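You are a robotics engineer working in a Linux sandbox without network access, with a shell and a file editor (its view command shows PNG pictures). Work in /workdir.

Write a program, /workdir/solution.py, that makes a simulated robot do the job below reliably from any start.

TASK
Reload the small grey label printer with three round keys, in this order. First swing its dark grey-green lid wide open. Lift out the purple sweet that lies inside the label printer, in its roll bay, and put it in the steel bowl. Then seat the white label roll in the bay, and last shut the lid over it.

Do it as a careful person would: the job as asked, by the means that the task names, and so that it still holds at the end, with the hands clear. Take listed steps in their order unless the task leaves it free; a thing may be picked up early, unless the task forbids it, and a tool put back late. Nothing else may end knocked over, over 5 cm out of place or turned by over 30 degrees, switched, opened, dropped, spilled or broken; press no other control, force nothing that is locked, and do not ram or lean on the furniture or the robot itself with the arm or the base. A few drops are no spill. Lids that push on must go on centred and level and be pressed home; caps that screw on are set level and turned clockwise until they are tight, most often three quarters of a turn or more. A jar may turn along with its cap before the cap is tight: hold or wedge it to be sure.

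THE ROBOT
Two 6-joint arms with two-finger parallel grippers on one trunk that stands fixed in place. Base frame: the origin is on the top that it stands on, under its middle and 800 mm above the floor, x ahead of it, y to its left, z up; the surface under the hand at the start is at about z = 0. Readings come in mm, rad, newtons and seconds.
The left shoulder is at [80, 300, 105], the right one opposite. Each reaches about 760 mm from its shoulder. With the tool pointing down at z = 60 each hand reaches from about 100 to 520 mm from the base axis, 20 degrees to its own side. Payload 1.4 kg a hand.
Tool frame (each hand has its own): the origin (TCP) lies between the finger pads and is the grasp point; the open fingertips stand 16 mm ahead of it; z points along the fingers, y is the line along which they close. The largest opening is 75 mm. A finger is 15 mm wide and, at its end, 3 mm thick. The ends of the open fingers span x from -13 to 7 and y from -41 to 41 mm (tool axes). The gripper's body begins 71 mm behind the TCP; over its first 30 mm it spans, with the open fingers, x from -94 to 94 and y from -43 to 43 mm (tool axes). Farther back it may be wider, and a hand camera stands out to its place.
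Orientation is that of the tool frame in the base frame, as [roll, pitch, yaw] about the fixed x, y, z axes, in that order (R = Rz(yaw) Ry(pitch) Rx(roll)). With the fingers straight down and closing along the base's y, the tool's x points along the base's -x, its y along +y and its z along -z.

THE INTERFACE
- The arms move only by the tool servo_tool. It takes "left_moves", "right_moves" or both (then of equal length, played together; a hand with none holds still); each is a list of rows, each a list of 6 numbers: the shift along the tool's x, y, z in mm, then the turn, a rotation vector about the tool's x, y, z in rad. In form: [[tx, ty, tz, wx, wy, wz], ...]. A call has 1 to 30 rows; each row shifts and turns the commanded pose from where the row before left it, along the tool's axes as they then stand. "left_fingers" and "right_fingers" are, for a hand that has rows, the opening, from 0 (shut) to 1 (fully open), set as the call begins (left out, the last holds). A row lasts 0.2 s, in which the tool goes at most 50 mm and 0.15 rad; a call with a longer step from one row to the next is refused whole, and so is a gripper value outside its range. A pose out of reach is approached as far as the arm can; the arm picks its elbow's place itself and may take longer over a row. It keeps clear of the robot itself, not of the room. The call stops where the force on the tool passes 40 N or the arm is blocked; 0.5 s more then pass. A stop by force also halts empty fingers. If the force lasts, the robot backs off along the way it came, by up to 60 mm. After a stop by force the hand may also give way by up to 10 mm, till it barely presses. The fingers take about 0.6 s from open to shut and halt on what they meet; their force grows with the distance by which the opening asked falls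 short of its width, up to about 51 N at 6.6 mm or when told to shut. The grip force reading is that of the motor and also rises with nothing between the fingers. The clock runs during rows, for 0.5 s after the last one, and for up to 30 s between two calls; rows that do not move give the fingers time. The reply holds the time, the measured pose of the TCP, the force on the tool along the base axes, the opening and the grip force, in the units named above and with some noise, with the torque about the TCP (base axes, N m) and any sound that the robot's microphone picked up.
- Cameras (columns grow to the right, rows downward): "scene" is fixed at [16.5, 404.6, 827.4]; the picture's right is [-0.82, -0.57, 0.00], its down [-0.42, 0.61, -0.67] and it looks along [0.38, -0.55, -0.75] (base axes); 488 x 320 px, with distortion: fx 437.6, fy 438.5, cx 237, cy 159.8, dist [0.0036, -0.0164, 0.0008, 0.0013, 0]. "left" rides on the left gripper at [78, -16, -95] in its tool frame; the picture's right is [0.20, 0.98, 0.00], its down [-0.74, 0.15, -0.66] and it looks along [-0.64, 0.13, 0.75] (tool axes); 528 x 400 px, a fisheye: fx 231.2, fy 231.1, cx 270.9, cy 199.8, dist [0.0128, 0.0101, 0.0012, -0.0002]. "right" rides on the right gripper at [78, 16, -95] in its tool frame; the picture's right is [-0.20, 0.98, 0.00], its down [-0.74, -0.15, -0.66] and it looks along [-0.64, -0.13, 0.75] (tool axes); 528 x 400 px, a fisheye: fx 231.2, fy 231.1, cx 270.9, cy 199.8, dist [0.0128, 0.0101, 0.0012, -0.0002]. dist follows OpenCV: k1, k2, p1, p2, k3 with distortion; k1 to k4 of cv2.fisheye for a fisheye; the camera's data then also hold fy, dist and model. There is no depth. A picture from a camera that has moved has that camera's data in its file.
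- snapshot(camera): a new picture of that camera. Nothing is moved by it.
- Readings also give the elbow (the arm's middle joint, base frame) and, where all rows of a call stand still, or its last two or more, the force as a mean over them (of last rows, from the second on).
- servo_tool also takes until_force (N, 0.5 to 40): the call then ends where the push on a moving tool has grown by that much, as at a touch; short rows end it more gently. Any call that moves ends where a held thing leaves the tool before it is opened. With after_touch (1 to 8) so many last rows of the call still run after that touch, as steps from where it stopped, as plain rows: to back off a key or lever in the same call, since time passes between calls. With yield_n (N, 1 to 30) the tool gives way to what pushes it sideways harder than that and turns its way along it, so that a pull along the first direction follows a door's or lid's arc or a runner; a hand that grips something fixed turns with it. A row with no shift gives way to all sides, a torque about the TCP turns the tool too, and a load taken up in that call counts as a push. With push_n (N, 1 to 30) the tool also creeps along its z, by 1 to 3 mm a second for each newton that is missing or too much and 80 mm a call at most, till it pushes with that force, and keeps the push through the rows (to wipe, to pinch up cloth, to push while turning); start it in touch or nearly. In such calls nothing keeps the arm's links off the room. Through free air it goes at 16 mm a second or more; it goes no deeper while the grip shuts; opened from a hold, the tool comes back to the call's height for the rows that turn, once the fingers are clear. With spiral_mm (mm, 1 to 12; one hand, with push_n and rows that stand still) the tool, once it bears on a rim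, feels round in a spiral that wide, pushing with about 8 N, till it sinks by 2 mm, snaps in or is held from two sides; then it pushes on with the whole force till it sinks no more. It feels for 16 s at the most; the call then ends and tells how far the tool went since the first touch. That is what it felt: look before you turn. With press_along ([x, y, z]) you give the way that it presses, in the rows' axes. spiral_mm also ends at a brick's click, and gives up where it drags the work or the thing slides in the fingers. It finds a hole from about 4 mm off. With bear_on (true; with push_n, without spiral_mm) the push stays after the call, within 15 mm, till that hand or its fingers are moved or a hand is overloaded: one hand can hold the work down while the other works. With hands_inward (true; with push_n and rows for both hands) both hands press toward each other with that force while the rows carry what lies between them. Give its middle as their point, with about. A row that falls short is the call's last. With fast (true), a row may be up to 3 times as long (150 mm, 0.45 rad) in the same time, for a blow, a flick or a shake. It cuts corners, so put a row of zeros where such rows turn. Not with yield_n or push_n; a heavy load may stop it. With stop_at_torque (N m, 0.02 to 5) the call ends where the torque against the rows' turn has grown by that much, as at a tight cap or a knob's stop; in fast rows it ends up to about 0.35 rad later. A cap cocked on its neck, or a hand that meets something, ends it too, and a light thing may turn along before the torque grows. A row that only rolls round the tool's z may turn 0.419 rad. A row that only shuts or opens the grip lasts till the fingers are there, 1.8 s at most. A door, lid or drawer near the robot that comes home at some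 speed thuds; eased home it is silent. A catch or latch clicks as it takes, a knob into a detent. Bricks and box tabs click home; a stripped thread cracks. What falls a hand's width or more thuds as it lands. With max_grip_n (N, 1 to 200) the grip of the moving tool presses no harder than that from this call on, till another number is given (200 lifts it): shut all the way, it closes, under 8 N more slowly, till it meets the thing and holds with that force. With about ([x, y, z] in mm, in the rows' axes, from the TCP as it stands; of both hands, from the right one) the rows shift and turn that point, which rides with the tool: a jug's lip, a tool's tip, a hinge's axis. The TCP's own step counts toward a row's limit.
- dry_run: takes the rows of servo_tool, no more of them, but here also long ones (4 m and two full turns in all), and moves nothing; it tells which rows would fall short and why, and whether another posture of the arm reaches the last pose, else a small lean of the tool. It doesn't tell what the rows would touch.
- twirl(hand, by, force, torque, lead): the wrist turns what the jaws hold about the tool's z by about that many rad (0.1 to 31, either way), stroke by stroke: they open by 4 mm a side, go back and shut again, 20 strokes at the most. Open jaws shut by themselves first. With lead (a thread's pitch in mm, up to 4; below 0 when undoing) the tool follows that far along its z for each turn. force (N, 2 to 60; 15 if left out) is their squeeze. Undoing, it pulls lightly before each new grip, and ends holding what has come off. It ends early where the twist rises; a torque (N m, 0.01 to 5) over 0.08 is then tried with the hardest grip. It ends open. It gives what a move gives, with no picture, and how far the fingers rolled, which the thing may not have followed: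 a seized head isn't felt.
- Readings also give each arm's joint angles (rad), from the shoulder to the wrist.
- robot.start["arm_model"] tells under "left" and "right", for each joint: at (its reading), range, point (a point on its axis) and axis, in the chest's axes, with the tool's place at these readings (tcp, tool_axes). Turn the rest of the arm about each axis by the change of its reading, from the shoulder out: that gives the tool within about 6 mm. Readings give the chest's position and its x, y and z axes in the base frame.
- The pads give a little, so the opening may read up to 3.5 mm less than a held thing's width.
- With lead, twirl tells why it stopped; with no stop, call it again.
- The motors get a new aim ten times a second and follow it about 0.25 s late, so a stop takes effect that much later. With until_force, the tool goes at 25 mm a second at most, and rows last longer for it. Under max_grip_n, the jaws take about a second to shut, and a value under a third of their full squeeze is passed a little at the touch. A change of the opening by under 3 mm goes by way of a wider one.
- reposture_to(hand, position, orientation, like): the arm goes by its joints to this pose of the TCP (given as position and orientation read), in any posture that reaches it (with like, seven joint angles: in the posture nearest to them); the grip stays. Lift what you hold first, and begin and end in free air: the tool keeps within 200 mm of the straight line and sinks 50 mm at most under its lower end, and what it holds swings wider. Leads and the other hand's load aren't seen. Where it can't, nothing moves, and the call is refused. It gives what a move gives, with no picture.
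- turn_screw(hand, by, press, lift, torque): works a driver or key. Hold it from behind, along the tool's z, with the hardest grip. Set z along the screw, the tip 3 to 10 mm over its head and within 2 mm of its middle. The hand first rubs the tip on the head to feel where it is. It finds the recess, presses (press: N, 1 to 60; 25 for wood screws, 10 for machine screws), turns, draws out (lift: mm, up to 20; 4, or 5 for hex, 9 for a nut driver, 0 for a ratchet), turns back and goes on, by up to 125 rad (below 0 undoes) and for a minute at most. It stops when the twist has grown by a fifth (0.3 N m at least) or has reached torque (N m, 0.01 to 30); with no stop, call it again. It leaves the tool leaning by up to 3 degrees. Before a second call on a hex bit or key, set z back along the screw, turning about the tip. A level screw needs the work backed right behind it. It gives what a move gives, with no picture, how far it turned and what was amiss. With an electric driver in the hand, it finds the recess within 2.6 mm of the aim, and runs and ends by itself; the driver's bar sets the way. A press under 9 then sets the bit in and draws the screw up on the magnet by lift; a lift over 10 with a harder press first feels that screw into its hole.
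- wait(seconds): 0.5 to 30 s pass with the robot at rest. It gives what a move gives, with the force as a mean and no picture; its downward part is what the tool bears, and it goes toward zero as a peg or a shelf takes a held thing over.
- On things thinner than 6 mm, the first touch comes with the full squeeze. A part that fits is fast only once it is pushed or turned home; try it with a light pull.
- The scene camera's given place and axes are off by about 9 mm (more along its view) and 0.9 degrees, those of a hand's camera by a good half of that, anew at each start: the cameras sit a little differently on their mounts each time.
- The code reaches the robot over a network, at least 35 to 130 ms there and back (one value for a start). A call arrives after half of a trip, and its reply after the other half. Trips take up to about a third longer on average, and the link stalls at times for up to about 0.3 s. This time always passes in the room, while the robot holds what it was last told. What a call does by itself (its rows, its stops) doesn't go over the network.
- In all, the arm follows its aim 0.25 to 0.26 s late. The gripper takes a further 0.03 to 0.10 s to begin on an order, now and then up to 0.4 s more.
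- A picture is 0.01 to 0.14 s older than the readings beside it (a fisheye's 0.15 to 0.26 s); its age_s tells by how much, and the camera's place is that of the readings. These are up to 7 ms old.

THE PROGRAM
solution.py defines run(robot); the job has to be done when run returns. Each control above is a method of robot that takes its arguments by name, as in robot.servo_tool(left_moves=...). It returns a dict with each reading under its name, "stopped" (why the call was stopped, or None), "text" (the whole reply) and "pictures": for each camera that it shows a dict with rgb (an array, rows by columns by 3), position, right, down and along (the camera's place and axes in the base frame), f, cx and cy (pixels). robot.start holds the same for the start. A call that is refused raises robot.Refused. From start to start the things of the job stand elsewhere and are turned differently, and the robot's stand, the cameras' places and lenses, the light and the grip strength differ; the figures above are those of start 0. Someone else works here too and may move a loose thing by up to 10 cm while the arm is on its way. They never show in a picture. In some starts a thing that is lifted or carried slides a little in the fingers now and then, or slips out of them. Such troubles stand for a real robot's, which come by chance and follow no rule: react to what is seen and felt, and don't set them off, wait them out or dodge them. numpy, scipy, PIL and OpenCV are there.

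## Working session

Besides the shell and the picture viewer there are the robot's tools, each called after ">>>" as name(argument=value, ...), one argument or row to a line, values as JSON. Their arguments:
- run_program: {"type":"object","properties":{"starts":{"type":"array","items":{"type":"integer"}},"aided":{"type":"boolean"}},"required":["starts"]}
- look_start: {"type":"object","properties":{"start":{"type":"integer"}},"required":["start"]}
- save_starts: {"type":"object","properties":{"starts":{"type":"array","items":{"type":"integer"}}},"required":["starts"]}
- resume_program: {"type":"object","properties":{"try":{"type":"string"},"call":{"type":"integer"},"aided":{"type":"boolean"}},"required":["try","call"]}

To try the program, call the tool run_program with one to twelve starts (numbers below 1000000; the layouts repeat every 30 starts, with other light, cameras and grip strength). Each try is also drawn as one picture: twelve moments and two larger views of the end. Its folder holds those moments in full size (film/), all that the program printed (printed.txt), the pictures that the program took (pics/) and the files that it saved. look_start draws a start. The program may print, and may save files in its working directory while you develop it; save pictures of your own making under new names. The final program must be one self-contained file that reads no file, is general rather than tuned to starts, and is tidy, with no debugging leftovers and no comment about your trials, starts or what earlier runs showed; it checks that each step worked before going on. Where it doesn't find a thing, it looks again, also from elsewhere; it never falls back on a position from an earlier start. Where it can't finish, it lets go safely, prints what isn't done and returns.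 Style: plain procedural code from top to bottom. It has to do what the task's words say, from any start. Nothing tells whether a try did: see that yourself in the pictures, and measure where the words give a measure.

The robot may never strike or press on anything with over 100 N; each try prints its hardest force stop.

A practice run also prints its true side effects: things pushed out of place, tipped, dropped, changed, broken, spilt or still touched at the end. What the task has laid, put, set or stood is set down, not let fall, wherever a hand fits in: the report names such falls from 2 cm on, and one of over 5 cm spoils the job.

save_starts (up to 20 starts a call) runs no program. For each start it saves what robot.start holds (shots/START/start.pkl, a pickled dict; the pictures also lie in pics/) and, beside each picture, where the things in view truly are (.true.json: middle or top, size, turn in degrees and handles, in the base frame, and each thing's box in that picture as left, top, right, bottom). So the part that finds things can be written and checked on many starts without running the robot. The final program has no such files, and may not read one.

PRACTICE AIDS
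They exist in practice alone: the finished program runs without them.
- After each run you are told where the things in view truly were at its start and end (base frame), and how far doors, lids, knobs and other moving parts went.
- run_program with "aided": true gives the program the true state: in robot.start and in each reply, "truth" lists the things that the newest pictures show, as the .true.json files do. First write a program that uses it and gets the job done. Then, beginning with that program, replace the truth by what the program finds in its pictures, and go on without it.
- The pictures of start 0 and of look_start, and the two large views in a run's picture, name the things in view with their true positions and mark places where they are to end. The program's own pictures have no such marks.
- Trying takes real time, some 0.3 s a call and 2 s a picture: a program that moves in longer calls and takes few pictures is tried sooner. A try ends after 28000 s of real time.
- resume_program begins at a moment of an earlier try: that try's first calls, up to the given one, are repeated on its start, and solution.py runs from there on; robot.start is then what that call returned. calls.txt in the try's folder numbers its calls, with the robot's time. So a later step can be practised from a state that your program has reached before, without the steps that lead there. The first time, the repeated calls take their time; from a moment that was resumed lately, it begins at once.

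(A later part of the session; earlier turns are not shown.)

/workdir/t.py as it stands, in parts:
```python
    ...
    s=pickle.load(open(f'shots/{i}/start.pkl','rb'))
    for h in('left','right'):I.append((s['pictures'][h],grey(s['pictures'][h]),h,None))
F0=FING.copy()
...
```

```bash
mkdir -p /workdir/src && cd /workdir/src && cat > a_geom.py <<'E'
"""Reload the label printer: lid open, sweet into the bowl, roll into the bay, lid shut.

Lengths are in mm, angles in degrees and joint angles in rad. A pose is a 4 x 4 matrix.
The printer's frame stands on the table under its middle, with y toward the hinge and z up.
The printer also serves as the target on which the arms and their cameras are calibrated.
"""
from itertools import product
from types import SimpleNamespace

import cv2
import numpy as np
from scipy.ndimage import map_coordinates
from scipy.spatial.transform import Rotation

HANDS = ("left", "right")
SIDE = {"left": 1, "right": -1}
JOINTS = [0, 1, 3, 4, 5, 6]
X_AXIS, Y_AXIS, Z_AXIS = np.eye(3)
FULL_OPENING = 75
TIP = 16

HINGE = np.array([0, 111, 89.0])
LID_TOP = 95.4
LID_WIDE = 103
FIN_Y = 1.4
BAY_FLOOR = 39
BAY_MIDDLE = 50
SWEET_LENGTH, SWEET_WIDTH, SWEET_HEIGHT = 46, 24, 12
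ROLL_RADIUS, ROLL_LENGTH, CORE_RADIUS = 21.5, 60, 6.5
BOWL_RADIUS, BOWL_HEIGHT, BOWL_FLOOR = 94, 79, 2

state = SimpleNamespace()


class Stuck(Exception):
    """A step can't be finished."""


# ---------------------------------------------------------------- geometry

def rotation(axis, degrees):
    return cv2.Rodrigues(np.asarray(axis, float) * np.radians(degrees))[0]


def pose(position=(0, 0, 0), turn=np.eye(3)):
    result = np.eye(4)
    result[:3, :3], result[:3, 3] = turn, position
    return result


def inverse(frame):
    return pose(-frame[:3, 3] @ frame[:3, :3], frame[:3, :3].T)


def apply(frame, points):
    return np.asarray(points, float) @ frame[:3, :3].T + frame[:3, 3]


def unit(vectors):
    return vectors / (np.linalg.norm(vectors, axis=-1, keepdims=True) + 1e-12)


def gap(goal, start):
    """Shift and rotation vector from one pose to another."""
    turn = cv2.Rodrigues(goal[:3, :3] @ start[:3, :3].T)[0].ravel()
    return np.r_[goal[:3, 3] - start[:3, 3], np.degrees(turn)]


def nudge(frame, change):
    return pose(frame[:3, 3] + change[:3], rotation(change[3:6], 1) @ frame[:3, :3])


def backed(tool, distance, rise=0):
    """The tool's pose drawn back along its fingers, and raised."""
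    return pose((0, 0, rise)) @ tool @ pose((0, 0, -distance))


def pointing(yaw, tilt, lean=0):
    """Fingers down, then tipped by tilt toward the heading yaw and leaning sideways."""
    return rotation(Z_AXIS, yaw) @ rotation(X_AXIS, lean) @ rotation(Y_AXIS, 180 - tilt)


def heading(vector):
    return np.degrees(np.arctan2(vector[1], vector[0]))


def wrapped(degrees, period=360):
    return (degrees + period / 2) % period - period / 2


def lid_frame(angle):
    return pose(HINGE, rotation(X_AXIS, -angle)) @ pose(-HINGE)


def slopes(function, values):
    """A function's value and its Jacobian."""
    here = function(values)
    steps = np.eye(len(values)) * 1e-3
    return here, np.array([function(values + step) - here for step in steps]).T / 1e-3


# ---------------------------------------------------------------- arms and their calibration

# The estimate holds, for each arm: 6 joint offsets, the camera's shift and turn on its mount
# and a shift of the whole arm; and at its end the printer's x, y and yaw.
ARM_PART = {"left": slice(0, 15), "right": slice(15, 30)}
ARM_DOUBT = [1.2] * 3 + [4] * 3 + [5] * 3 + [0.4] * 3 + [4] * 3
MOUNT = {"left": pose((78, -16, -95), rotation((-34.35, -28.0, 74.75), 1)),
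         "right": pose((78, 16, -95), rotation((-29.5, -36.25, 96.85), 1))}


def arm_model(start, hand):
    model = start["arm_model"][hand]
    chest = pose(start["chest position"], np.array(start["chest axes"]).T)
    return SimpleNamespace(
        at=np.array(model["at"])[JOINTS],
        limits=np.array(model["range"])[JOINTS],
        points=apply(chest, model["point"])[JOINTS],
        axes=unit(np.array(model["axis"])[JOINTS] @ chest[:3, :3].T),
        home=chest @ pose(model["tcp"], Rotation.from_matrix(np.array(model["tool_axes"]).T).as_matrix()))


def links(hand, joints):
    arm = state.arms[hand]
    frames = [np.eye(4)]
    for point, axis, angle in zip(arm.points, arm.axes, joints - arm.at):
        turn = cv2.Rodrigues(axis * angle)[0]
        frames.append(frames[-1] @ pose(point - turn @ point, turn))
    return np.array(frames[1:])


def forward(hand, joints):
    return links(hand, joints)[-1] @ state.arms[hand].home


def solve(hand, goal, seed):
    """Joint angles for a pose of the ideal arm, or None."""
    arm = state.arms[hand]
    joints = np.array(seed, float)
    for _ in range(25):
        frames = links(hand, joints)
        tool = frames[-1] @ arm.home
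        miss = gap(goal, tool) * np.repeat([1 / 200, np.pi / 180], 3)
        if np.linalg.norm(miss) < 2e-4:
            return joints
        axes = np.einsum("nij,nj->ni", frames[:, :3, :3], arm.axes)
        points = np.einsum("nij,nj->ni", frames[:, :3, :3], arm.points) + frames[:, :3, 3]
        jacobian = np.vstack([np.cross(axes, tool[:3, 3] - points).T / 200, axes.T])
        step = np.linalg.solve(jacobian.T @ jacobian + 1e-3 * np.eye(6), jacobian.T @ miss)
        joints += step * min(1, 0.5 / np.abs(step).max())
    return None


def arm_errors(hand, estimate):
    arm, part = state.arms[hand], estimate[ARM_PART[hand]]
    offsets = np.radians(part[:6])
    return offsets, part[12:] + arm.home[:3, 3] - forward(hand, arm.at + offsets)[:3, 3]


def true_tool(hand, joints, estimate=None):
    offsets, shift = arm_errors(hand, state.estimate if estimate is None else estimate)
    return pose(shift) @ forward(hand, joints + offsets)


def true_mount(hand, estimate):
    return nudge(MOUNT[hand], estimate[ARM_PART[hand]][6:12])


def printer_frame(estimate=None):
    x, y, yaw = (state.estimate if estimate is None else estimate)[30:]
    return pose((x, y, 0), rotation(Z_AXIS, yaw))


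def bearing(hand, point):
    """The heading from the arm's foot to a point."""
    return heading(point - state.arms[hand].points[0])


def joints_for(hand, goal, seed=None):
    """The joint readings at which the tool truly has this pose, and their room to the limits."""
    arm = state.arms[hand]
    offsets, shift = arm_errors(hand, state.estimate)
    if seed is None:
        seed = arm.at.copy()
        seed[0] += np.radians(bearing(hand, goal[:3, 3])) * arm.axes[0, 2]
    joints = solve(hand, pose(-shift) @ goal, seed + offsets)
    if joints is None:
        return seed, -1
    joints -= offsets
    return joints, min(np.min(joints - arm.limits[:, 0]), np.min(arm.limits[:, 1] - joints))


def reach_margin(hand, poses):
    joints, least = None, np.inf
    for goal in poses:
        joints, margin = joints_for(hand, goal, joints)
        least = min(least, margin)
        if least < 0:
            break
    return least


def absorb(miss, noise, limit=np.inf):
    """Kalman update toward miss(estimate) = 0; refused where it is too unlikely."""
    estimate = state.estimate
    for _ in range(3):
        value, jacobian = slopes(miss, estimate)
        value = value + jacobian @ (state.estimate - estimate)
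        weight = np.linalg.inv(jacobian @ state.doubt @ jacobian.T + noise)
        gain = state.doubt @ jacobian.T @ weight
        estimate = state.estimate - gain @ value
    if value @ weight @ value > limit:
        return False
    doubt = state.doubt - gain @ jacobian @ state.doubt
    state.estimate, state.doubt = estimate, (doubt + doubt.T) / 2
    return True


def doubt_printer(shift, turn):
    state.doubt[30:, 30:] += np.diag([shift, shift, turn]) ** 2


# ---------------------------------------------------------------- shapes and room between them

# The printer's boxes: low corner, high corner, and whether they are dark (0) or light (1).
CASE = [((-61, -65.7, 0), (61, 110, 42.1), 0),
        ((-59.8, -66.2, 42.1), (59.8, -6.4, 88), 1),
        ((55.2, -6.4, 42.1), (59.8, 111, 88), 1),
        ((-59.8, -6.4, 42.1), (-55.2, 111, 88), 1),
        ((-55.2, 106.3, 42.1), (55.2, 111, 88), 1),
        ((-40.2, -111.5, 35.3), (40.2, -65.7, 37.2), 0)]
LID = ((-59.4, -2.8, 89.75), (59.4, 109.2, LID_TOP), 0)
FIN = ((-27, -3.5, LID_TOP), (27, 6.5, 113), np.nan)
KEYS = ((-50, -55, 88), (50, -32, 91), np.nan)
BOWL_WALL = np.array([(r, np.interp(r, (45, 68, 85, 96), (2, 18, 48, 80))) for r in range(0, 97, 4)])


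def printer_boxes(lid, fixed=()):
    return ([(*box, np.eye(4)) for box in CASE] + [(*box, lid_frame(lid)) for box in (LID, FIN)]
            + [(*box, np.eye(4)) for box in fixed])


def hand_points(hand, opening):
    """Points on the outside of the gripper and its camera, in the tool's frame."""
    fingers = [(x, side * (opening / 2 + thickness), z)
               for z, low, high, thickness in ((8, -11, 8, 4), (0, -17, 8, 5), (-10, -25, 9, 7), (-20, -33, 9, 10),
                                               (-30, -42, 10, 14), (-43, -60, 10, 20), (-52, -92, 10, 24))
               for x in np.linspace(low, high, 6) for side in (-1, 1)]
    plate = product(np.linspace(-94, 10, 9), np.linspace(-45, 45, 7), (-55, -70, -85))
    motor = [(-44 + 31 * np.cos(angle), 31 * np.sin(angle), z)
             for angle in np.arange(10) * np.pi / 5 for z in range(-200, -90, 20)]
    y = MOUNT[hand][1, 3]
    camera = [(88 + dx, y + dy, -108 + dz) for dx, dz in ((20, 0), (-20, 0), (0, 20), (0, -20)) for dy in (-16, 0, 16)]
    bracket = [(x, y / 2, -115) for x in range(0, 70, 12)]
    return np.array([*fingers, *plate, *motor, *camera, *bracket], float)


def room(points):
    """The least distance from these points to the table, the printer and the bowl."""
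    least = points[:, 2].min()
    if state.lid is not None:
        local = apply(inverse(printer_frame()), points)
        for low, high, _, frame in printer_boxes(state.lid, [KEYS])[1:]:
            inside = apply(inverse(frame), local)
            outside = np.maximum(low - inside, inside - high)
            least = min(least, (np.linalg.norm(np.maximum(outside, 0), axis=1) + np.minimum(outside.max(1), 0)).min())
    if state.bowl is not None:
        section = np.c_[np.linalg.norm(points[:, :2] - state.bowl[:2], axis=1), points[:, 2]]
        least = min(least, np.linalg.norm(section[:, None] - BOWL_WALL, axis=2).min())
    return least


def hand_room(hand, poses, opening):
    points = hand_points(hand, opening)
    return room(np.vstack([apply(tool, points) for tool in poses]))


E
cat > b_motion.py <<'E'
# ---------------------------------------------------------------- moving

def read_tool(hand):
    angles = state.reply[hand + "_orientation"]
    return pose(state.reply[hand + "_position"], Rotation.from_euler("xyz", angles).as_matrix())


def read_joints(hand):
    joints = np.array(state.reply[hand + "_joint angles"])[JOINTS]
    exact = solve(hand, read_tool(hand), joints)
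    return joints if exact is None else exact


def tool_now(hand):
    return true_tool(hand, read_joints(hand))


def width(hand):
    return state.reply[hand + "_gripper_width"]


def rows_through(start, poses, step, turn):
    rows = []
    for goal in poses:
        change = gap(goal, start)
        count = int(max(np.linalg.norm(change[:3]) / step, np.linalg.norm(change[3:]) / turn)) + 1
        for _ in range(count):
            axes = start[:3, :3]
            rows.append([*(change[:3] @ axes / count), *np.radians(change[3:] @ axes / count)])
            start = nudge(start, change / count)
    return np.array(rows).tolist()


def play(hand, poses, step=40, turn=8, **options):
    """Command these poses, as the readings have them. False if the arm didn't get through."""
    rows = rows_through(state.command[hand], poses, step, turn)
    for first in range(0, len(rows), 30):
        state.reply = state.robot.servo_tool(**{hand + "_moves": rows[first:first + 30]}, **options)
        if state.reply["stopped"] or "out of reach" in state.reply["text"]:
            state.command[hand], state.lead[hand] = read_tool(hand), np.zeros(6)
            return False
    state.command[hand] = poses[-1]
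    return True


def set_fingers(hand, opening, force=200):
    rows = 2 if opening else 6
    return play(hand, [state.command[hand]] * rows, max_grip_n=force, **{hand + "_fingers": opening / FULL_OPENING})


def slide(hand, poses, step=15, turn=5):
    """Take the tool on straight lines through these true poses."""
    joints, commands = read_joints(hand), []
    for goal in poses:
        joints, margin = joints_for(hand, goal, joints)
        if margin < -0.5:
            return False
        commands.append(nudge(forward(hand, joints), state.lead[hand]))
    return play(hand, commands, step, turn)


def settle(hand, goal, tolerance=1.0):
    """Let the command lead by as much as the soft joints trail it."""
    for _ in range(3):
        miss = gap(goal, tool_now(hand))
        if np.linalg.norm(miss[:3]) < tolerance or np.linalg.norm(miss[:3]) > 15:
            break
        state.lead[hand] = np.clip(state.lead[hand] + miss * np.repeat([0.8, 0.5], 3), -8, 8)
        slide(hand, [goal])
    return np.linalg.norm(gap(goal, tool_now(hand))[:3]) < tolerance + 3


def joint_path(corners):
    path = []
    for start, end in zip(corners, corners[1:]):
        count = int(np.abs(end - start).max() / 0.085) + 1
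        if np.abs(end - start).max() > 1e-6:
            path += [start + (end - start) * share for share in np.arange(1, count + 1) / count]
    return path or [corners[-1]]


def route(hand, goal):
    """A way in joint space to a pose; the shoulder lifts the hand over what stands between."""
    start, (end, margin) = read_joints(hand), joints_for(hand, goal)
    if margin < 0.02:
        return None
    points = np.vstack([hand_points(hand, width(hand)), state.load[hand]])

    def path_room(path):
        return room(np.vstack([apply(true_tool(hand, joints), points) for joints in path]))

    needed = min(25, path_room([start, end]) - 3)
    up = np.array([0, -1, 0, 0, 0, 0])
    for first, last in sorted(product((0, 0.15, 0.3, 0.45), repeat=2), key=sum):
        path = joint_path([start, start + up * first, end + up * last, end])
        if path_room(path) > needed:
            return path
    return None


def passes(hand, poses):
    """Whether the robot would get through these poses without meeting itself."""
    poses = poses[::-1][::len(poses) // 25 + 1][::-1]
    rows = rows_through(state.command[hand], poses, 1000, 170)
    return "fall short" not in state.robot.dry_run(**{hand + "_moves": rows})["text"]


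def travel(hand, goal, then=(), step=40):
    """Go to a pose through free air, provided that the poses to follow can be reached too."""
    path = route(hand, goal)
    if path is None:
        return False
    poses = [forward(hand, joints) for joints in path]
    if not passes(hand, poses + [forward(hand, joints_for(hand, later)[0]) for later in then]):
        return False
    state.lead[hand] = np.zeros(6)
    return play(hand, poses + poses[-1:], step)


def park(hand):
    foot = state.arms[hand].points[0]
    return travel(hand, pose((foot[0] + 270, foot[1] - 15 * SIDE[hand], 200), pointing(0, 22)))


def face(hand, point, distance, turn=0, lean=0, tilts=(20, 30, 10, 40, 0, 50)):
    """Point the fingers at a place from some distance, which brings it into the camera's view."""
    for extra, tilt in product((0, 30), tilts):
        goal = backed(pose(point, pointing(bearing(hand, point) + turn, tilt, lean)), distance + extra)
        if reach_margin(hand, [goal]) > 0.05 and hand_room(hand, [goal], width(hand)) > 20 and travel(hand, goal):
            return True
    return False


E
cat > c_printer.py <<'E'
# ---------------------------------------------------------------- pictures

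def pixels(view, points):
    """Where points of the camera's frame fall in the fisheye picture."""
    across = np.hypot(points[..., 0], points[..., 1]) + 1e-9
    angle = np.arctan2(across, points[..., 2])
    bent = angle * (1 + angle ** 2 * np.polyval(view.dist[::-1], angle ** 2))
    return points[..., :2] * (bent / across)[..., None] * view.focal + view.centre


def project(view, points, camera=None):
    return pixels(view, apply(inverse(view.camera if camera is None else camera), points))


def rays(view, places):
    """The directions, in the base frame, in which these pixels look."""
    flat = (np.asarray(places, float) - view.centre) / view.focal
    bent = angle = np.linalg.norm(flat, axis=-1, keepdims=True)
    for _ in range(8):
        angle = bent / (1 + angle ** 2 * np.polyval(view.dist[::-1], angle ** 2))
    return np.concatenate([unit(flat) * np.sin(angle), np.cos(angle)], -1) @ view.camera[:3, :3].T


def sample(image, places, order=1):
    return map_coordinates(image, [places[..., 1], places[..., 0]], order=order)


def free_pixels(view):
    """The part of the picture that the lens's edge and the hand's own fingers leave free."""
    mask = np.zeros(view.grey.shape, np.uint8)
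    cv2.circle(mask, view.centre.astype(int).tolist(), 258, 1, -1)
    mask[:3] = mask[310:] = 0
    finger = np.array([(x, y, z) for x, z, thickness in ((8, 19, 5), (-14, 19, 5), (-8, -48, 33), (-70, -66, 33),
                                                         (-15, -66, 33)) for y in (-1, thickness)], float)
    for side in (-1, 1):
        corners = project(view, (finger + (0, view.opening / 2, 0)) * (1, side, 1), view.mount)
        cv2.fillConvexPoly(mask, cv2.convexHull(corners.astype(np.int32)), 0)
    return cv2.erode(mask, np.ones((7, 7), np.uint8))


def locate(view):
    """Give a picture its camera's pose by the calibration as it now stands."""
    view.mount = true_mount(view.hand, state.estimate)
    view.camera = true_tool(view.hand, view.joints) @ view.mount
    view.free = free_pixels(view)
    return view


def make_view(hand, picture):
    grey = cv2.GaussianBlur(picture["rgb"].astype(np.float32).mean(2), (0, 0), 0.7)
    return locate(SimpleNamespace(
        hand=hand, joints=read_joints(hand), opening=width(hand), rgb=picture["rgb"],
        grey=grey / np.percentile(grey, 75), dist=np.array(picture["dist"]),
        focal=np.array([picture["f"], picture["fy"]]), centre=np.array([picture["cx"], picture["cy"]])))


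def take_view(hand):
    return make_view(hand, state.robot.snapshot(camera=hand)["pictures"][hand])


def gradients(view, blur):
    smooth = cv2.GaussianBlur(view.grey, (0, 0), blur)
    return np.dstack([cv2.Sobel(smooth, -1, 1, 0), cv2.Sobel(smooth, -1, 0, 1)]) / 8


def across_edges(gradient, places, normals):
    columns = places[..., 0].round().astype(int).clip(0, gradient.shape[1] - 1)
    rows = places[..., 1].round().astype(int).clip(0, gradient.shape[0] - 1)
    return (gradient[rows, columns] * normals).sum(-1)


def edge_normals(view, points, tangents, camera):
    places = project(view, points, camera)
    along = unit(project(view, points + tangents * 0.01, camera) - places)
    return places, along[..., ::-1] * (1, -1)


def find_edges(view, places, normals, reach, least=0.035):
    """Along each normal, the nearest clear step from dark to light, and whether there is one."""
    offsets = np.arange(-reach - 1, reach + 1.01, 0.5)
    profile = sample(view.grey, places[:, None] + normals[:, None] * offsets[:, None])
    rise, offsets = profile[:, 2:] - profile[:, :-2], offsets[1:-1]
    peaks = (rise[:, 1:-1] >= rise[:, :-2]) & (rise[:, 1:-1] >= rise[:, 2:])
    best = (np.minimum(rise[:, 1:-1], 0.12) * peaks * (1 - 0.5 * (offsets[1:-1] / reach) ** 2)).argmax(1)
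    each = np.arange(len(places))
    before, top, after = (rise[each, best + k] for k in range(3))
    found = offsets[best + 1] + 0.25 * np.clip((before - after) / np.minimum(before - 2 * top + after, -1e-6), -2, 2)
    return places + normals * found[:, None], (top > least) & peaks[each, best]


def fit_edges(misses, found, reach, prior, size):
    """Robust least squares on the edges' misses in pixels: the change, the misses left, the information."""
    change = np.zeros(size)
    for _ in range(3):
        value, jacobian = slopes(lambda c: np.r_[misses(c), prior(c)], change)
        weights = np.ones(len(value))
        weights[:len(found)] = found / (1 + (value[:len(found)] * 4 / reach) ** 2)
        information = jacobian.T @ (jacobian * weights[:, None])
        change = change - np.linalg.solve(information, jacobian.T @ (weights * value))
    return change, misses(change), information


# ---------------------------------------------------------------- the hand's own fingers

def calibrate_mount(view):
    """Find how the camera sits on its mount from the outline of the fingers."""
    outline = np.array([[-6.7, 0, 14], [-33, 0, -21], [7.4, 1.9, 14], [6.9, 5.6, -5], [7.5, 11.5, -25]])
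    points, tangents = [], []
    for side in (-1, 1):
        corners = (outline + (0, view.opening / 2, 0)) * (1, side, 1)
        for first, last, count, sense in ((0, 1, 12, -1), (2, 3, 6, 1), (3, 4, 6, 1)):
            points += list(np.linspace(corners[first], corners[last], count))
            tangents += [(corners[last] - corners[first]) * sense * side] * count
    points, nominal = np.array(points), MOUNT[view.hand]
    normals = edge_normals(view, points, np.array(tangents), nominal)[1]
    shifts = np.array(list(product(range(-14, 15), range(-14, 15), range(-14, 15, 2)))) @ nominal[:3, :3].T
    votes = across_edges(gradients(view, 1.5), project(view, points - shifts[:, None], nominal), normals)
    shift = shifts[np.clip(votes, -0.02, 0.06).sum(1).argmax()]
    for reach in (4, 3, 2):
        edges, found = find_edges(view, project(view, points - shift, nominal), normals, reach)
        change, left, _ = fit_edges(lambda c: ((project(view, points - shift - c, nominal) - edges) * normals).sum(1),
                                    found, reach + 1, lambda c: (shift + c) / 7, 3)
        shift = shift + change
    if np.mean(found & (np.abs(left) < 1.2)) > 0.75:
        seen = apply(inverse(nominal), -shift)
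        absorb(lambda estimate: inverse(true_mount(view.hand, estimate))[:3, 3] - seen, np.eye(3), 25)
    locate(view)


# ---------------------------------------------------------------- finding the printer

def drawn_boxes(lid):
    """The printer as it looks; a tone of NaN hides edges that the boxes don't model well."""
    extra = [((-69, -73.7, -1), (69, 118, 5), np.nan), ((-44.2, -70.7, 40.1), (44.2, -65.7, 52.1), np.nan)]
    if lid < 5:
        extra += [((-51.2, -6.4, 42.1), (51.2, 106.3, 87), 0), ((-60.8, -6.4, 42.1), (-51.2, -1.8, 89), np.nan),
                  ((51.2, -6.4, 42.1), (60.8, -1.8, 89), np.nan)]
    else:
        extra += [((-45, 18, 42.1), (45, 82, 85 if state.seated else 60), np.nan)]
    return printer_boxes(lid, extra)


def cast(boxes, origin, directions):
    """The distance to the first box that each ray meets, and that box's tone."""
    nearest, tones = np.full(len(directions), np.inf), np.ones(len(directions))
    for low, high, tone, frame in boxes:
        start, along = apply(inverse(frame), origin), directions @ frame[:3, :3] + 1e-12
        near = np.minimum((low - start) / along, (high - start) / along).max(1)
        far = np.maximum((low - start) / along, (high - start) / along).min(1)
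        hit = (near < far) & (near > 0) & (near < nearest)
        nearest[hit], tones[hit] = near[hit], tone
    return nearest, tones


def printer_outline():
    """Points along the shut printer's edges, their tangents, and which lie on the lid or round a key."""
    points, tangents, kinds = [], [], []
    for box, axis in product(CASE + [LID], range(3)):
        low, high = box[0][axis] + 4, box[1][axis] - 4
        choices = [np.linspace(low, high, max(0, int((high - low) / 4))) if k == axis else (box[0][k], box[1][k])
                   for k in range(3)]
        for point in product(*choices):
            points.append(point)
            tangents.append(np.eye(3)[axis])
            kinds.append("lid" if box is LID else "case")
    rings = [((x, -43.2, 90.25), 11.3, 16) for x in (-38.1, 0, 38.1)] + [((-55.6, -57.1, 88.2), 2.6, 4)]
    for middle, radius, count in rings:
        for turn in (rotation(Z_AXIS, 360 * k / count) for k in range(count)):
            points.append(middle + radius * turn[:, 0])
            tangents.append(turn[:, 1])
            kinds.append("ring")
    return np.array(points), np.array(tangents), np.array(kinds) == "lid", np.array(kinds) == "ring"


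OUTLINE = printer_outline()


def visible_edges(view, camera, lid, mask):
    """The printer's edges between dark and light that the camera sees, with normals toward the light."""
    points, tangents, on_lid, on_ring = (part.copy() for part in OUTLINE)
    points[on_lid] = apply(lid_frame(lid), points[on_lid])
    tangents[on_lid] = tangents[on_lid] @ lid_frame(lid)[:3, :3].T
    boxes, origin = drawn_boxes(lid), camera[:3, 3]
    sights = unit(points - origin)
    sideways = unit(np.cross(sights, tangents))
    seen = cast(boxes, origin, sights)[0] > np.linalg.norm(points - origin, axis=1) - 1.5
    tones = [cast(boxes, origin, points + k * sideways - origin)[1] for k in (-3, -0.4, 0.4, 3)]
    sense = np.where((tones[0] == tones[1]) & (tones[2] == tones[3]), tones[2] - tones[1], 0)
    sense[on_ring] = sights[on_ring, 2] < -0.3
    places, normals = edge_normals(view, points, tangents, camera)
    sense *= np.sign(((project(view, points + 0.1 * sideways, camera) - places) * normals).sum(1))
    keep = seen & (np.abs(sense) == 1) & (sample(mask, places, 0) > 0)
    return points[keep], places[keep], normals[keep] * sense[keep, None], on_lid[keep]


def swivel_onto_printer(view, camera, lid):
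    """Turn the camera's pose until the printer's edges roughly fall on the picture's."""
    points, _, normals, _ = visible_edges(view, camera, lid, np.ones_like(view.free))
    gradient = gradients(view, 1.6) * view.free[..., None]
    angles = np.arange(-10, 10.1, 0.625)
    turns = Rotation.from_rotvec(list(product(angles, angles, (-4.5, -1.5, 1.5, 4.5))), degrees=True).as_matrix()
    votes = across_edges(gradient, pixels(view, apply(inverse(camera), points[::2]) @ turns), normals[::2])
    return camera @ pose(turn=turns[np.clip(votes, -0.02, 0.04).sum(1).argmax()])


def fit_printer(view, camera, lid):
    """Fit the camera's pose in the printer's frame, and the lid's angle, to the picture's edges."""
    expected, expected_lid = camera, lid
    for reach in (10, 8, 6, 4, 3, 2.5):
        points, places, normals, on_lid = visible_edges(view, camera, lid, view.free)
        if len(points) < 30:
            return None
        edges, found = find_edges(view, places, normals, reach)

        def misses(change):
            moved = np.where(on_lid[:, None], apply(lid_frame(change[6]), points), points)
            return ((project(view, moved, nudge(camera, change)) - edges) * normals).sum(1)

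        def prior(change):
            return np.r_[gap(nudge(camera, change), expected) / np.repeat([10, 4], 3),
                         (lid + change[6] - expected_lid) / (8 if expected_lid > 5 else 0.5)]

        change, left, information = fit_edges(misses, found, reach, prior, 7)
        camera, lid = nudge(camera, change), lid + change[6]
    good = found & (np.abs(left) < 1.2)
    return SimpleNamespace(camera=camera, lid=lid, share=good.mean(), count=good.sum(), lid_count=good[on_lid].sum(),
                           lid_share=good[on_lid].sum() / max(1, on_lid.sum()), noise=np.linalg.inv(information))


def printer_guesses(view):
    """Places where a dark lid or bay lies next to a light panel with three keys, best first."""
    cell, height = 4.0, 90
    grid = np.stack(np.meshgrid(np.arange(-130, 131), np.arange(-130, 131)), -1) * cell + view.camera[:2, 3]
    places = project(view, np.dstack([grid, np.full(grid.shape[:2], height)]))
    plan = np.where(sample(view.free, places, 0), sample(view.grey, places).clip(0, 1), 0.75).astype(np.float32)
    guesses = []
    for yaw in range(0, 360, 8):
        x, y = np.moveaxis((grid[94:167, 94:167] - grid[130, 130]) @ rotation(Z_AXIS, yaw)[:2, :2], -1, 0)
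        dark = ((abs(x) < 59) & (y > -4) & (y < 109)) | (np.hypot(np.minimum(abs(x), abs(abs(x) - 38)), y + 43) < 11)
        within = (abs(x) < 70) & (y > -66) & (y < 119)
        pattern = np.where(dark, -1 / dark.sum(), within / (within & ~dark).sum()).astype(np.float32)
        _, score, _, (column, row) = cv2.minMaxLoc(cv2.filter2D(plan, -1, pattern))
        guesses.append((score, *grid[row, column], yaw))
    return [np.array(guess[1:]) for guess in sorted(guesses, reverse=True)[:6]]


def trust_printer(view, fit):
    """Take a good fit into the calibration; a printer that has moved is placed anew."""
    if fit is None or fit.share < 0.7 or fit.count < 70:
        return False

    def miss(estimate):
        camera = true_tool(view.hand, view.joints, estimate) @ true_mount(view.hand, estimate)
        return gap(inverse(printer_frame(estimate)) @ camera, fit.camera)

    noise = fit.noise[:6, :6] + np.diag([0.6] * 3 + [0.2] * 3) ** 2
    if not absorb(miss, noise, 30):
        doubt_printer(40, 15)
        if not absorb(miss, noise, 60):
            return False
    state.lid, view.fit = fit.lid, fit
    locate(view)
    return True


def see_printer(view, lids=None):
    """Find the printer in a picture: where it was last, else anywhere; with the lid at one of these angles."""
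    lids = lids or [state.lid or 0]

    def best_fit(frames, swivel):
        cameras = [inverse(frame) @ view.camera for frame in frames]
        fits = [fit_printer(view, swivel_onto_printer(view, camera, lid) if swivel else camera, lid)
                for camera in cameras for lid in lids]
        return max(fits, key=lambda fit: fit.share * min(fit.count, 100) if fit else 0)

    if state.lid is not None:
        if any(trust_printer(view, best_fit([printer_frame()], swivel)) for swivel in (False, True)):
            return True
    before = state.estimate.copy(), state.doubt.copy()
    for guess in printer_guesses(view):
        state.estimate[30:] = guess
        doubt_printer(100, 30)
        if trust_printer(view, best_fit([printer_frame()], True)):
            return True
        state.estimate, state.doubt = before[0].copy(), before[1].copy()
    return False


E
cd .. && cat > t4.py <<'E'
import pickle,time,sys
for f in ['a_geom','b_motion','c_printer']:exec(open(f'src/{f}.py').read())
np.set_printoptions(precision=1,suppress=True,linewidth=170)
def init(st):
    state.arms={h:arm_model(st,h) for h in HANDS};state.estimate=np.zeros(33);state.doubt=np.diag(np.r_[ARM_DOUBT,ARM_DOUBT,0,0,0]**2.);state.lid=None;state.bowl=None;state.seated=False
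if __name__=='__main__':
  for s in(0,1,2,16):
    st=pickle.load(open(f'shots/{s}/start.pkl','rb'));L=pickle.load(open(f'runs/007_start{s}/log.pkl','rb'));init(st);n={'left':0,'right':0}
    for tag,h,r,last in L:
        if h=='scene':continue
        n[h]+=1
        if n[h]>5:continue
        state.reply=last;t=time.time();v=make_view(h,r['pictures'][h]);c0=v.camera
        if n[h]<3:calibrate_mount(v)
        p0=printer_frame();c1=inverse(p0)@v.camera;ok=see_printer(v)
        print(s,h,ok,'%.1fs'%(time.time()-t),*(('%.2f'%v.fit.share,v.fit.count,'lid %.1f'%v.fit.lid,'pred',gap(c1,v.fit.camera),state.estimate[30:]) if ok else ()))
    print(state.estimate[:30].reshape(2,15))
E
python3 t4.py
```

```text
0 left True 1.1s 0.97 195 lid 0.1 pred [ 352.6  179.5   -2.5   -3.8   -2.6 -128.8] [274.7   6.7 231.3]
0 left True 0.5s 0.98 157 lid 0.2 pred [-2.3 -0.1 -1.2 -0.2 -0.1 -0. ] [274.    7.3 229.5]
0 left True 0.3s 0.98 231 lid -0.0 pred [-0.2 -1.2 -1.4 -0.1  0.1  0.2] [273.6   6.4 229.6]
0 left True 0.3s 0.98 195 lid 0.1 pred [-0.7 -0.1  0.8 -0.2 -0.1  0.1] [273.7   6.1 230. ]
0 left True 0.3s 1.00 206 lid -0.1 pred [-1.5 -0.5  0.4  0.3 -0.3 -0.1] [273.8   6.4 230. ]
0 right True 0.9s 0.87 117 lid -0.1 pred [  3.8 -13.1   5.7  -1.    2.4  -0. ] [273.    5.9 229.9]
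0 right True 0.6s 0.88 117 lid -0.2 pred [ 0.1 -1.1 -2.  -0.3 -0.  -0.1] [271.4   9.6 229.7]
0 right True 0.3s 0.91 162 lid -0.1 pred [-0.1 -0.9  0.2  0.2 -0.5 -0. ] [271.5  10.  229.7]
0 right True 0.3s 0.86 191 lid -0.0 pred [-0.4  1.1  0.4  0.1 -0.7 -0.2] [272.    9.8 229.8]
0 right True 0.3s 0.85 194 lid 0.1 pred [-1.1  0.4  0.9 -0.  -0.3 -0. ] [271.9   9.7 229.8]
[[ 0.2  0.6  0.5  1.1  2.2 -2.4  5.2 -0.6 -2.1 -0.3 -0.2  0.1 -0.6  2.1 -0.6]
 [-0.3  0.5  0.2  1.5 -0.1  0.1  0.9  0.2  6.1 -0.6 -0.1 -0.1  0.6 -2.1 -0.3]]
1 left True 2.3s 0.96 142 lid -0.0 pred [ 141.3  149.9   -0.1    0.    -1.8 -131.3] [271.9 -40.6 228.8]
1 left True 0.4s 0.94 193 lid 0.2 pred [ 2.5 -0.6 -1.   0.2 -0.   0.3] [272.5 -41.3 230.3]
1 left True 0.3s 0.99 223 lid 0.1 pred [ 0.6 -0.5 -0.2  0.1  0.2 -0.4] [272.3 -40.3 230. ]
1 left True 0.3s 0.99 175 lid 0.0 pred [ 0.   0.2  0.3  0.1 -0.   0.3] [272.8 -40.  230.1]
1 left True 0.3s 0.98 224 lid -0.0 pred [ 0.1 -0.   0.1  0.1  0.2  0.2] [272.8 -40.  230.1]
1 right True 0.4s 0.97 165 lid 0.1 pred [  7.1 -12.7  -0.4  -1.2   2.5  -3. ] [270.  -39.7 229.7]
1 right True 0.4s 0.99 222 lid 0.1 pred [-0.5  1.7 -0.4 -0.3 -0.4 -0.1] [271.4 -40.4 230. ]
1 right True 0.3s 0.99 211 lid 0.1 pred [-1.  -1.7 -0.9 -0.4 -0.2 -0. ] [271.6 -38.2 230.1]
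1 right True 0.4s 1.00 205 lid 0.1 pred [ 1.2 -0.  -1.4 -0.3 -0.   0.5] [271.5 -38.2 230.1]
1 right True 0.3s 1.00 131 lid 0.1 pred [-1.  -0.1  1.  -0.1  0.5  0. ] [271.3 -38.3 230. ]
[[ 0.1  0.1  0.   1.5  0.8  1.2 10.2 -4.5 -5.7  0.2 -0.2  0.  -0.8  1.1  1.4]
 [-0.7  0.1  0.4  1.2 -1.4 -3.3 -2.4  1.1 -6.3  0.2 -0.4 -0.3  0.8 -1.1 -0.6]]
2 left True 1.6s 0.99 186 lid -0.1 pred [ 137.   214.3   -1.2   -1.7    1.4 -130.3] [268.7  59.  229.5]
2 left True 0.5s 0.99 157 lid 0.1 pred [-0.8  0.4  0.2  0.2 -0.  -0.1] [269.1  58.3 229.6]
2 left True 0.3s 0.95 144 lid 0.1 pred [ 2.2  0.6  1.9  0.4 -0.2  0.8] [268.9  58.9 229.4]
2 left True 0.3s 0.97 147 lid 0.1 pred [-0.4 -0.1 -0.6 -0.1  0.   0. ] [269.2  59.  229.5]
2 left True 0.3s 0.92 135 lid 0.0 pred [ 0.1 -1.9 -1.6 -0.  -0.2  0.3] [268.9  59.6 229.8]
2 right True 0.5s 0.94 168 lid 0.3 pred [-4.2 -0.4 -1.6  1.4  0.4 -0.6] [269.2  59.3 229.9]
2 right True 0.5s 0.92 203 lid -0.1 pred [ 0.8 -0.8  0.3 -0.4  0.7  0.1] [270.3  58.  230.1]
2 right True 0.3s 0.90 195 lid -0.2 pred [-2.1 -0.4  0.4 -0.4  0.  -0.4] [269.7  58.4 229.9]
2 right True 0.3s 0.91 170 lid 0.1 pred [-0.2  1.5  1.5 -0.1  0.3  0. ] [270.   58.7 230.1]
2 right True 0.3s 0.94 162 lid 0.2 pred [-0.4 -1.1  0.9 -0.2 -0.6  0.3] [270.3  59.7 230.2]
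[[-0.3  0.1  0.2 -1.5  0.   0.  -3.2 -7.3  3.9  0.2 -0.3  0.2 -0.1  0.9  0.2]
 [-0.5  0.1  0.7 -0.3 -2.1 -0.5  1.1  2.   5.5  0.1  0.3 -0.2  0.1 -0.9 -1.2]]
16 left False 2.6s
16 left True 1.9s 1.00 225 lid -0.0 pred [  37.8  128.2    2.1    0.3    6.5 -129.6] [269.1 -81.9 230.5]
16 left True 0.3s 0.99 212 lid -0.0 pred [ 2.   2.  -2.9  0.6  0.1  0.8] [263.5 -91.2 229.1]
16 left True 0.3s 0.92 122 lid -0.0 pred [-0.4 -1.2 -1.2 -0.1 -0.1  0.5] [264.1 -89.8 229.2]
16 left True 0.3s 0.96 118 lid -0.0 pred [ 0.3 -0.3  0.3  0.2 -0.1  0.3] [264.4 -89.3 229.3]
16 right True 0.5s 0.90 194 lid -0.0 pred [-0.6  5.1  0.1 -0.2  0.1  4. ] [268.6 -89.2 229.8]
16 right True 0.5s 0.94 175 lid 0.3 pred [-1.  -1.5 -1.1  0.3 -0.1  0.1] [269.  -88.7 229.8]
16 right True 0.3s 0.99 152 lid 0.2 pred [-1.9  0.4  0.   0.3 -0.5  0.1] [269.3 -89.4 229.9]
16 right True 0.3s 0.98 218 lid 0.3 pred [-1.4 -0.5  0.8 -0.1 -0.3  0.3] [269.3 -89.4 229.9]
16 right True 0.3s 0.92 198 lid 0.2 pred [-0.3  0.5 -0.4 -0.1  0.3 -0.2] [269.5 -89.4 230. ]
[[-0.4  0.7  0.2 -5.6 -0.5 -0.8  1.1  2.4  4.6  0.4 -0.6  0.1  0.6  1.2 -1.8]
 [-0.1 -0.  -0.5  1.9  0.8  3.3  0.3 -1.7  0.2  0.2 -0.3 -0.  -0.6 -1.1  1.7]]
```

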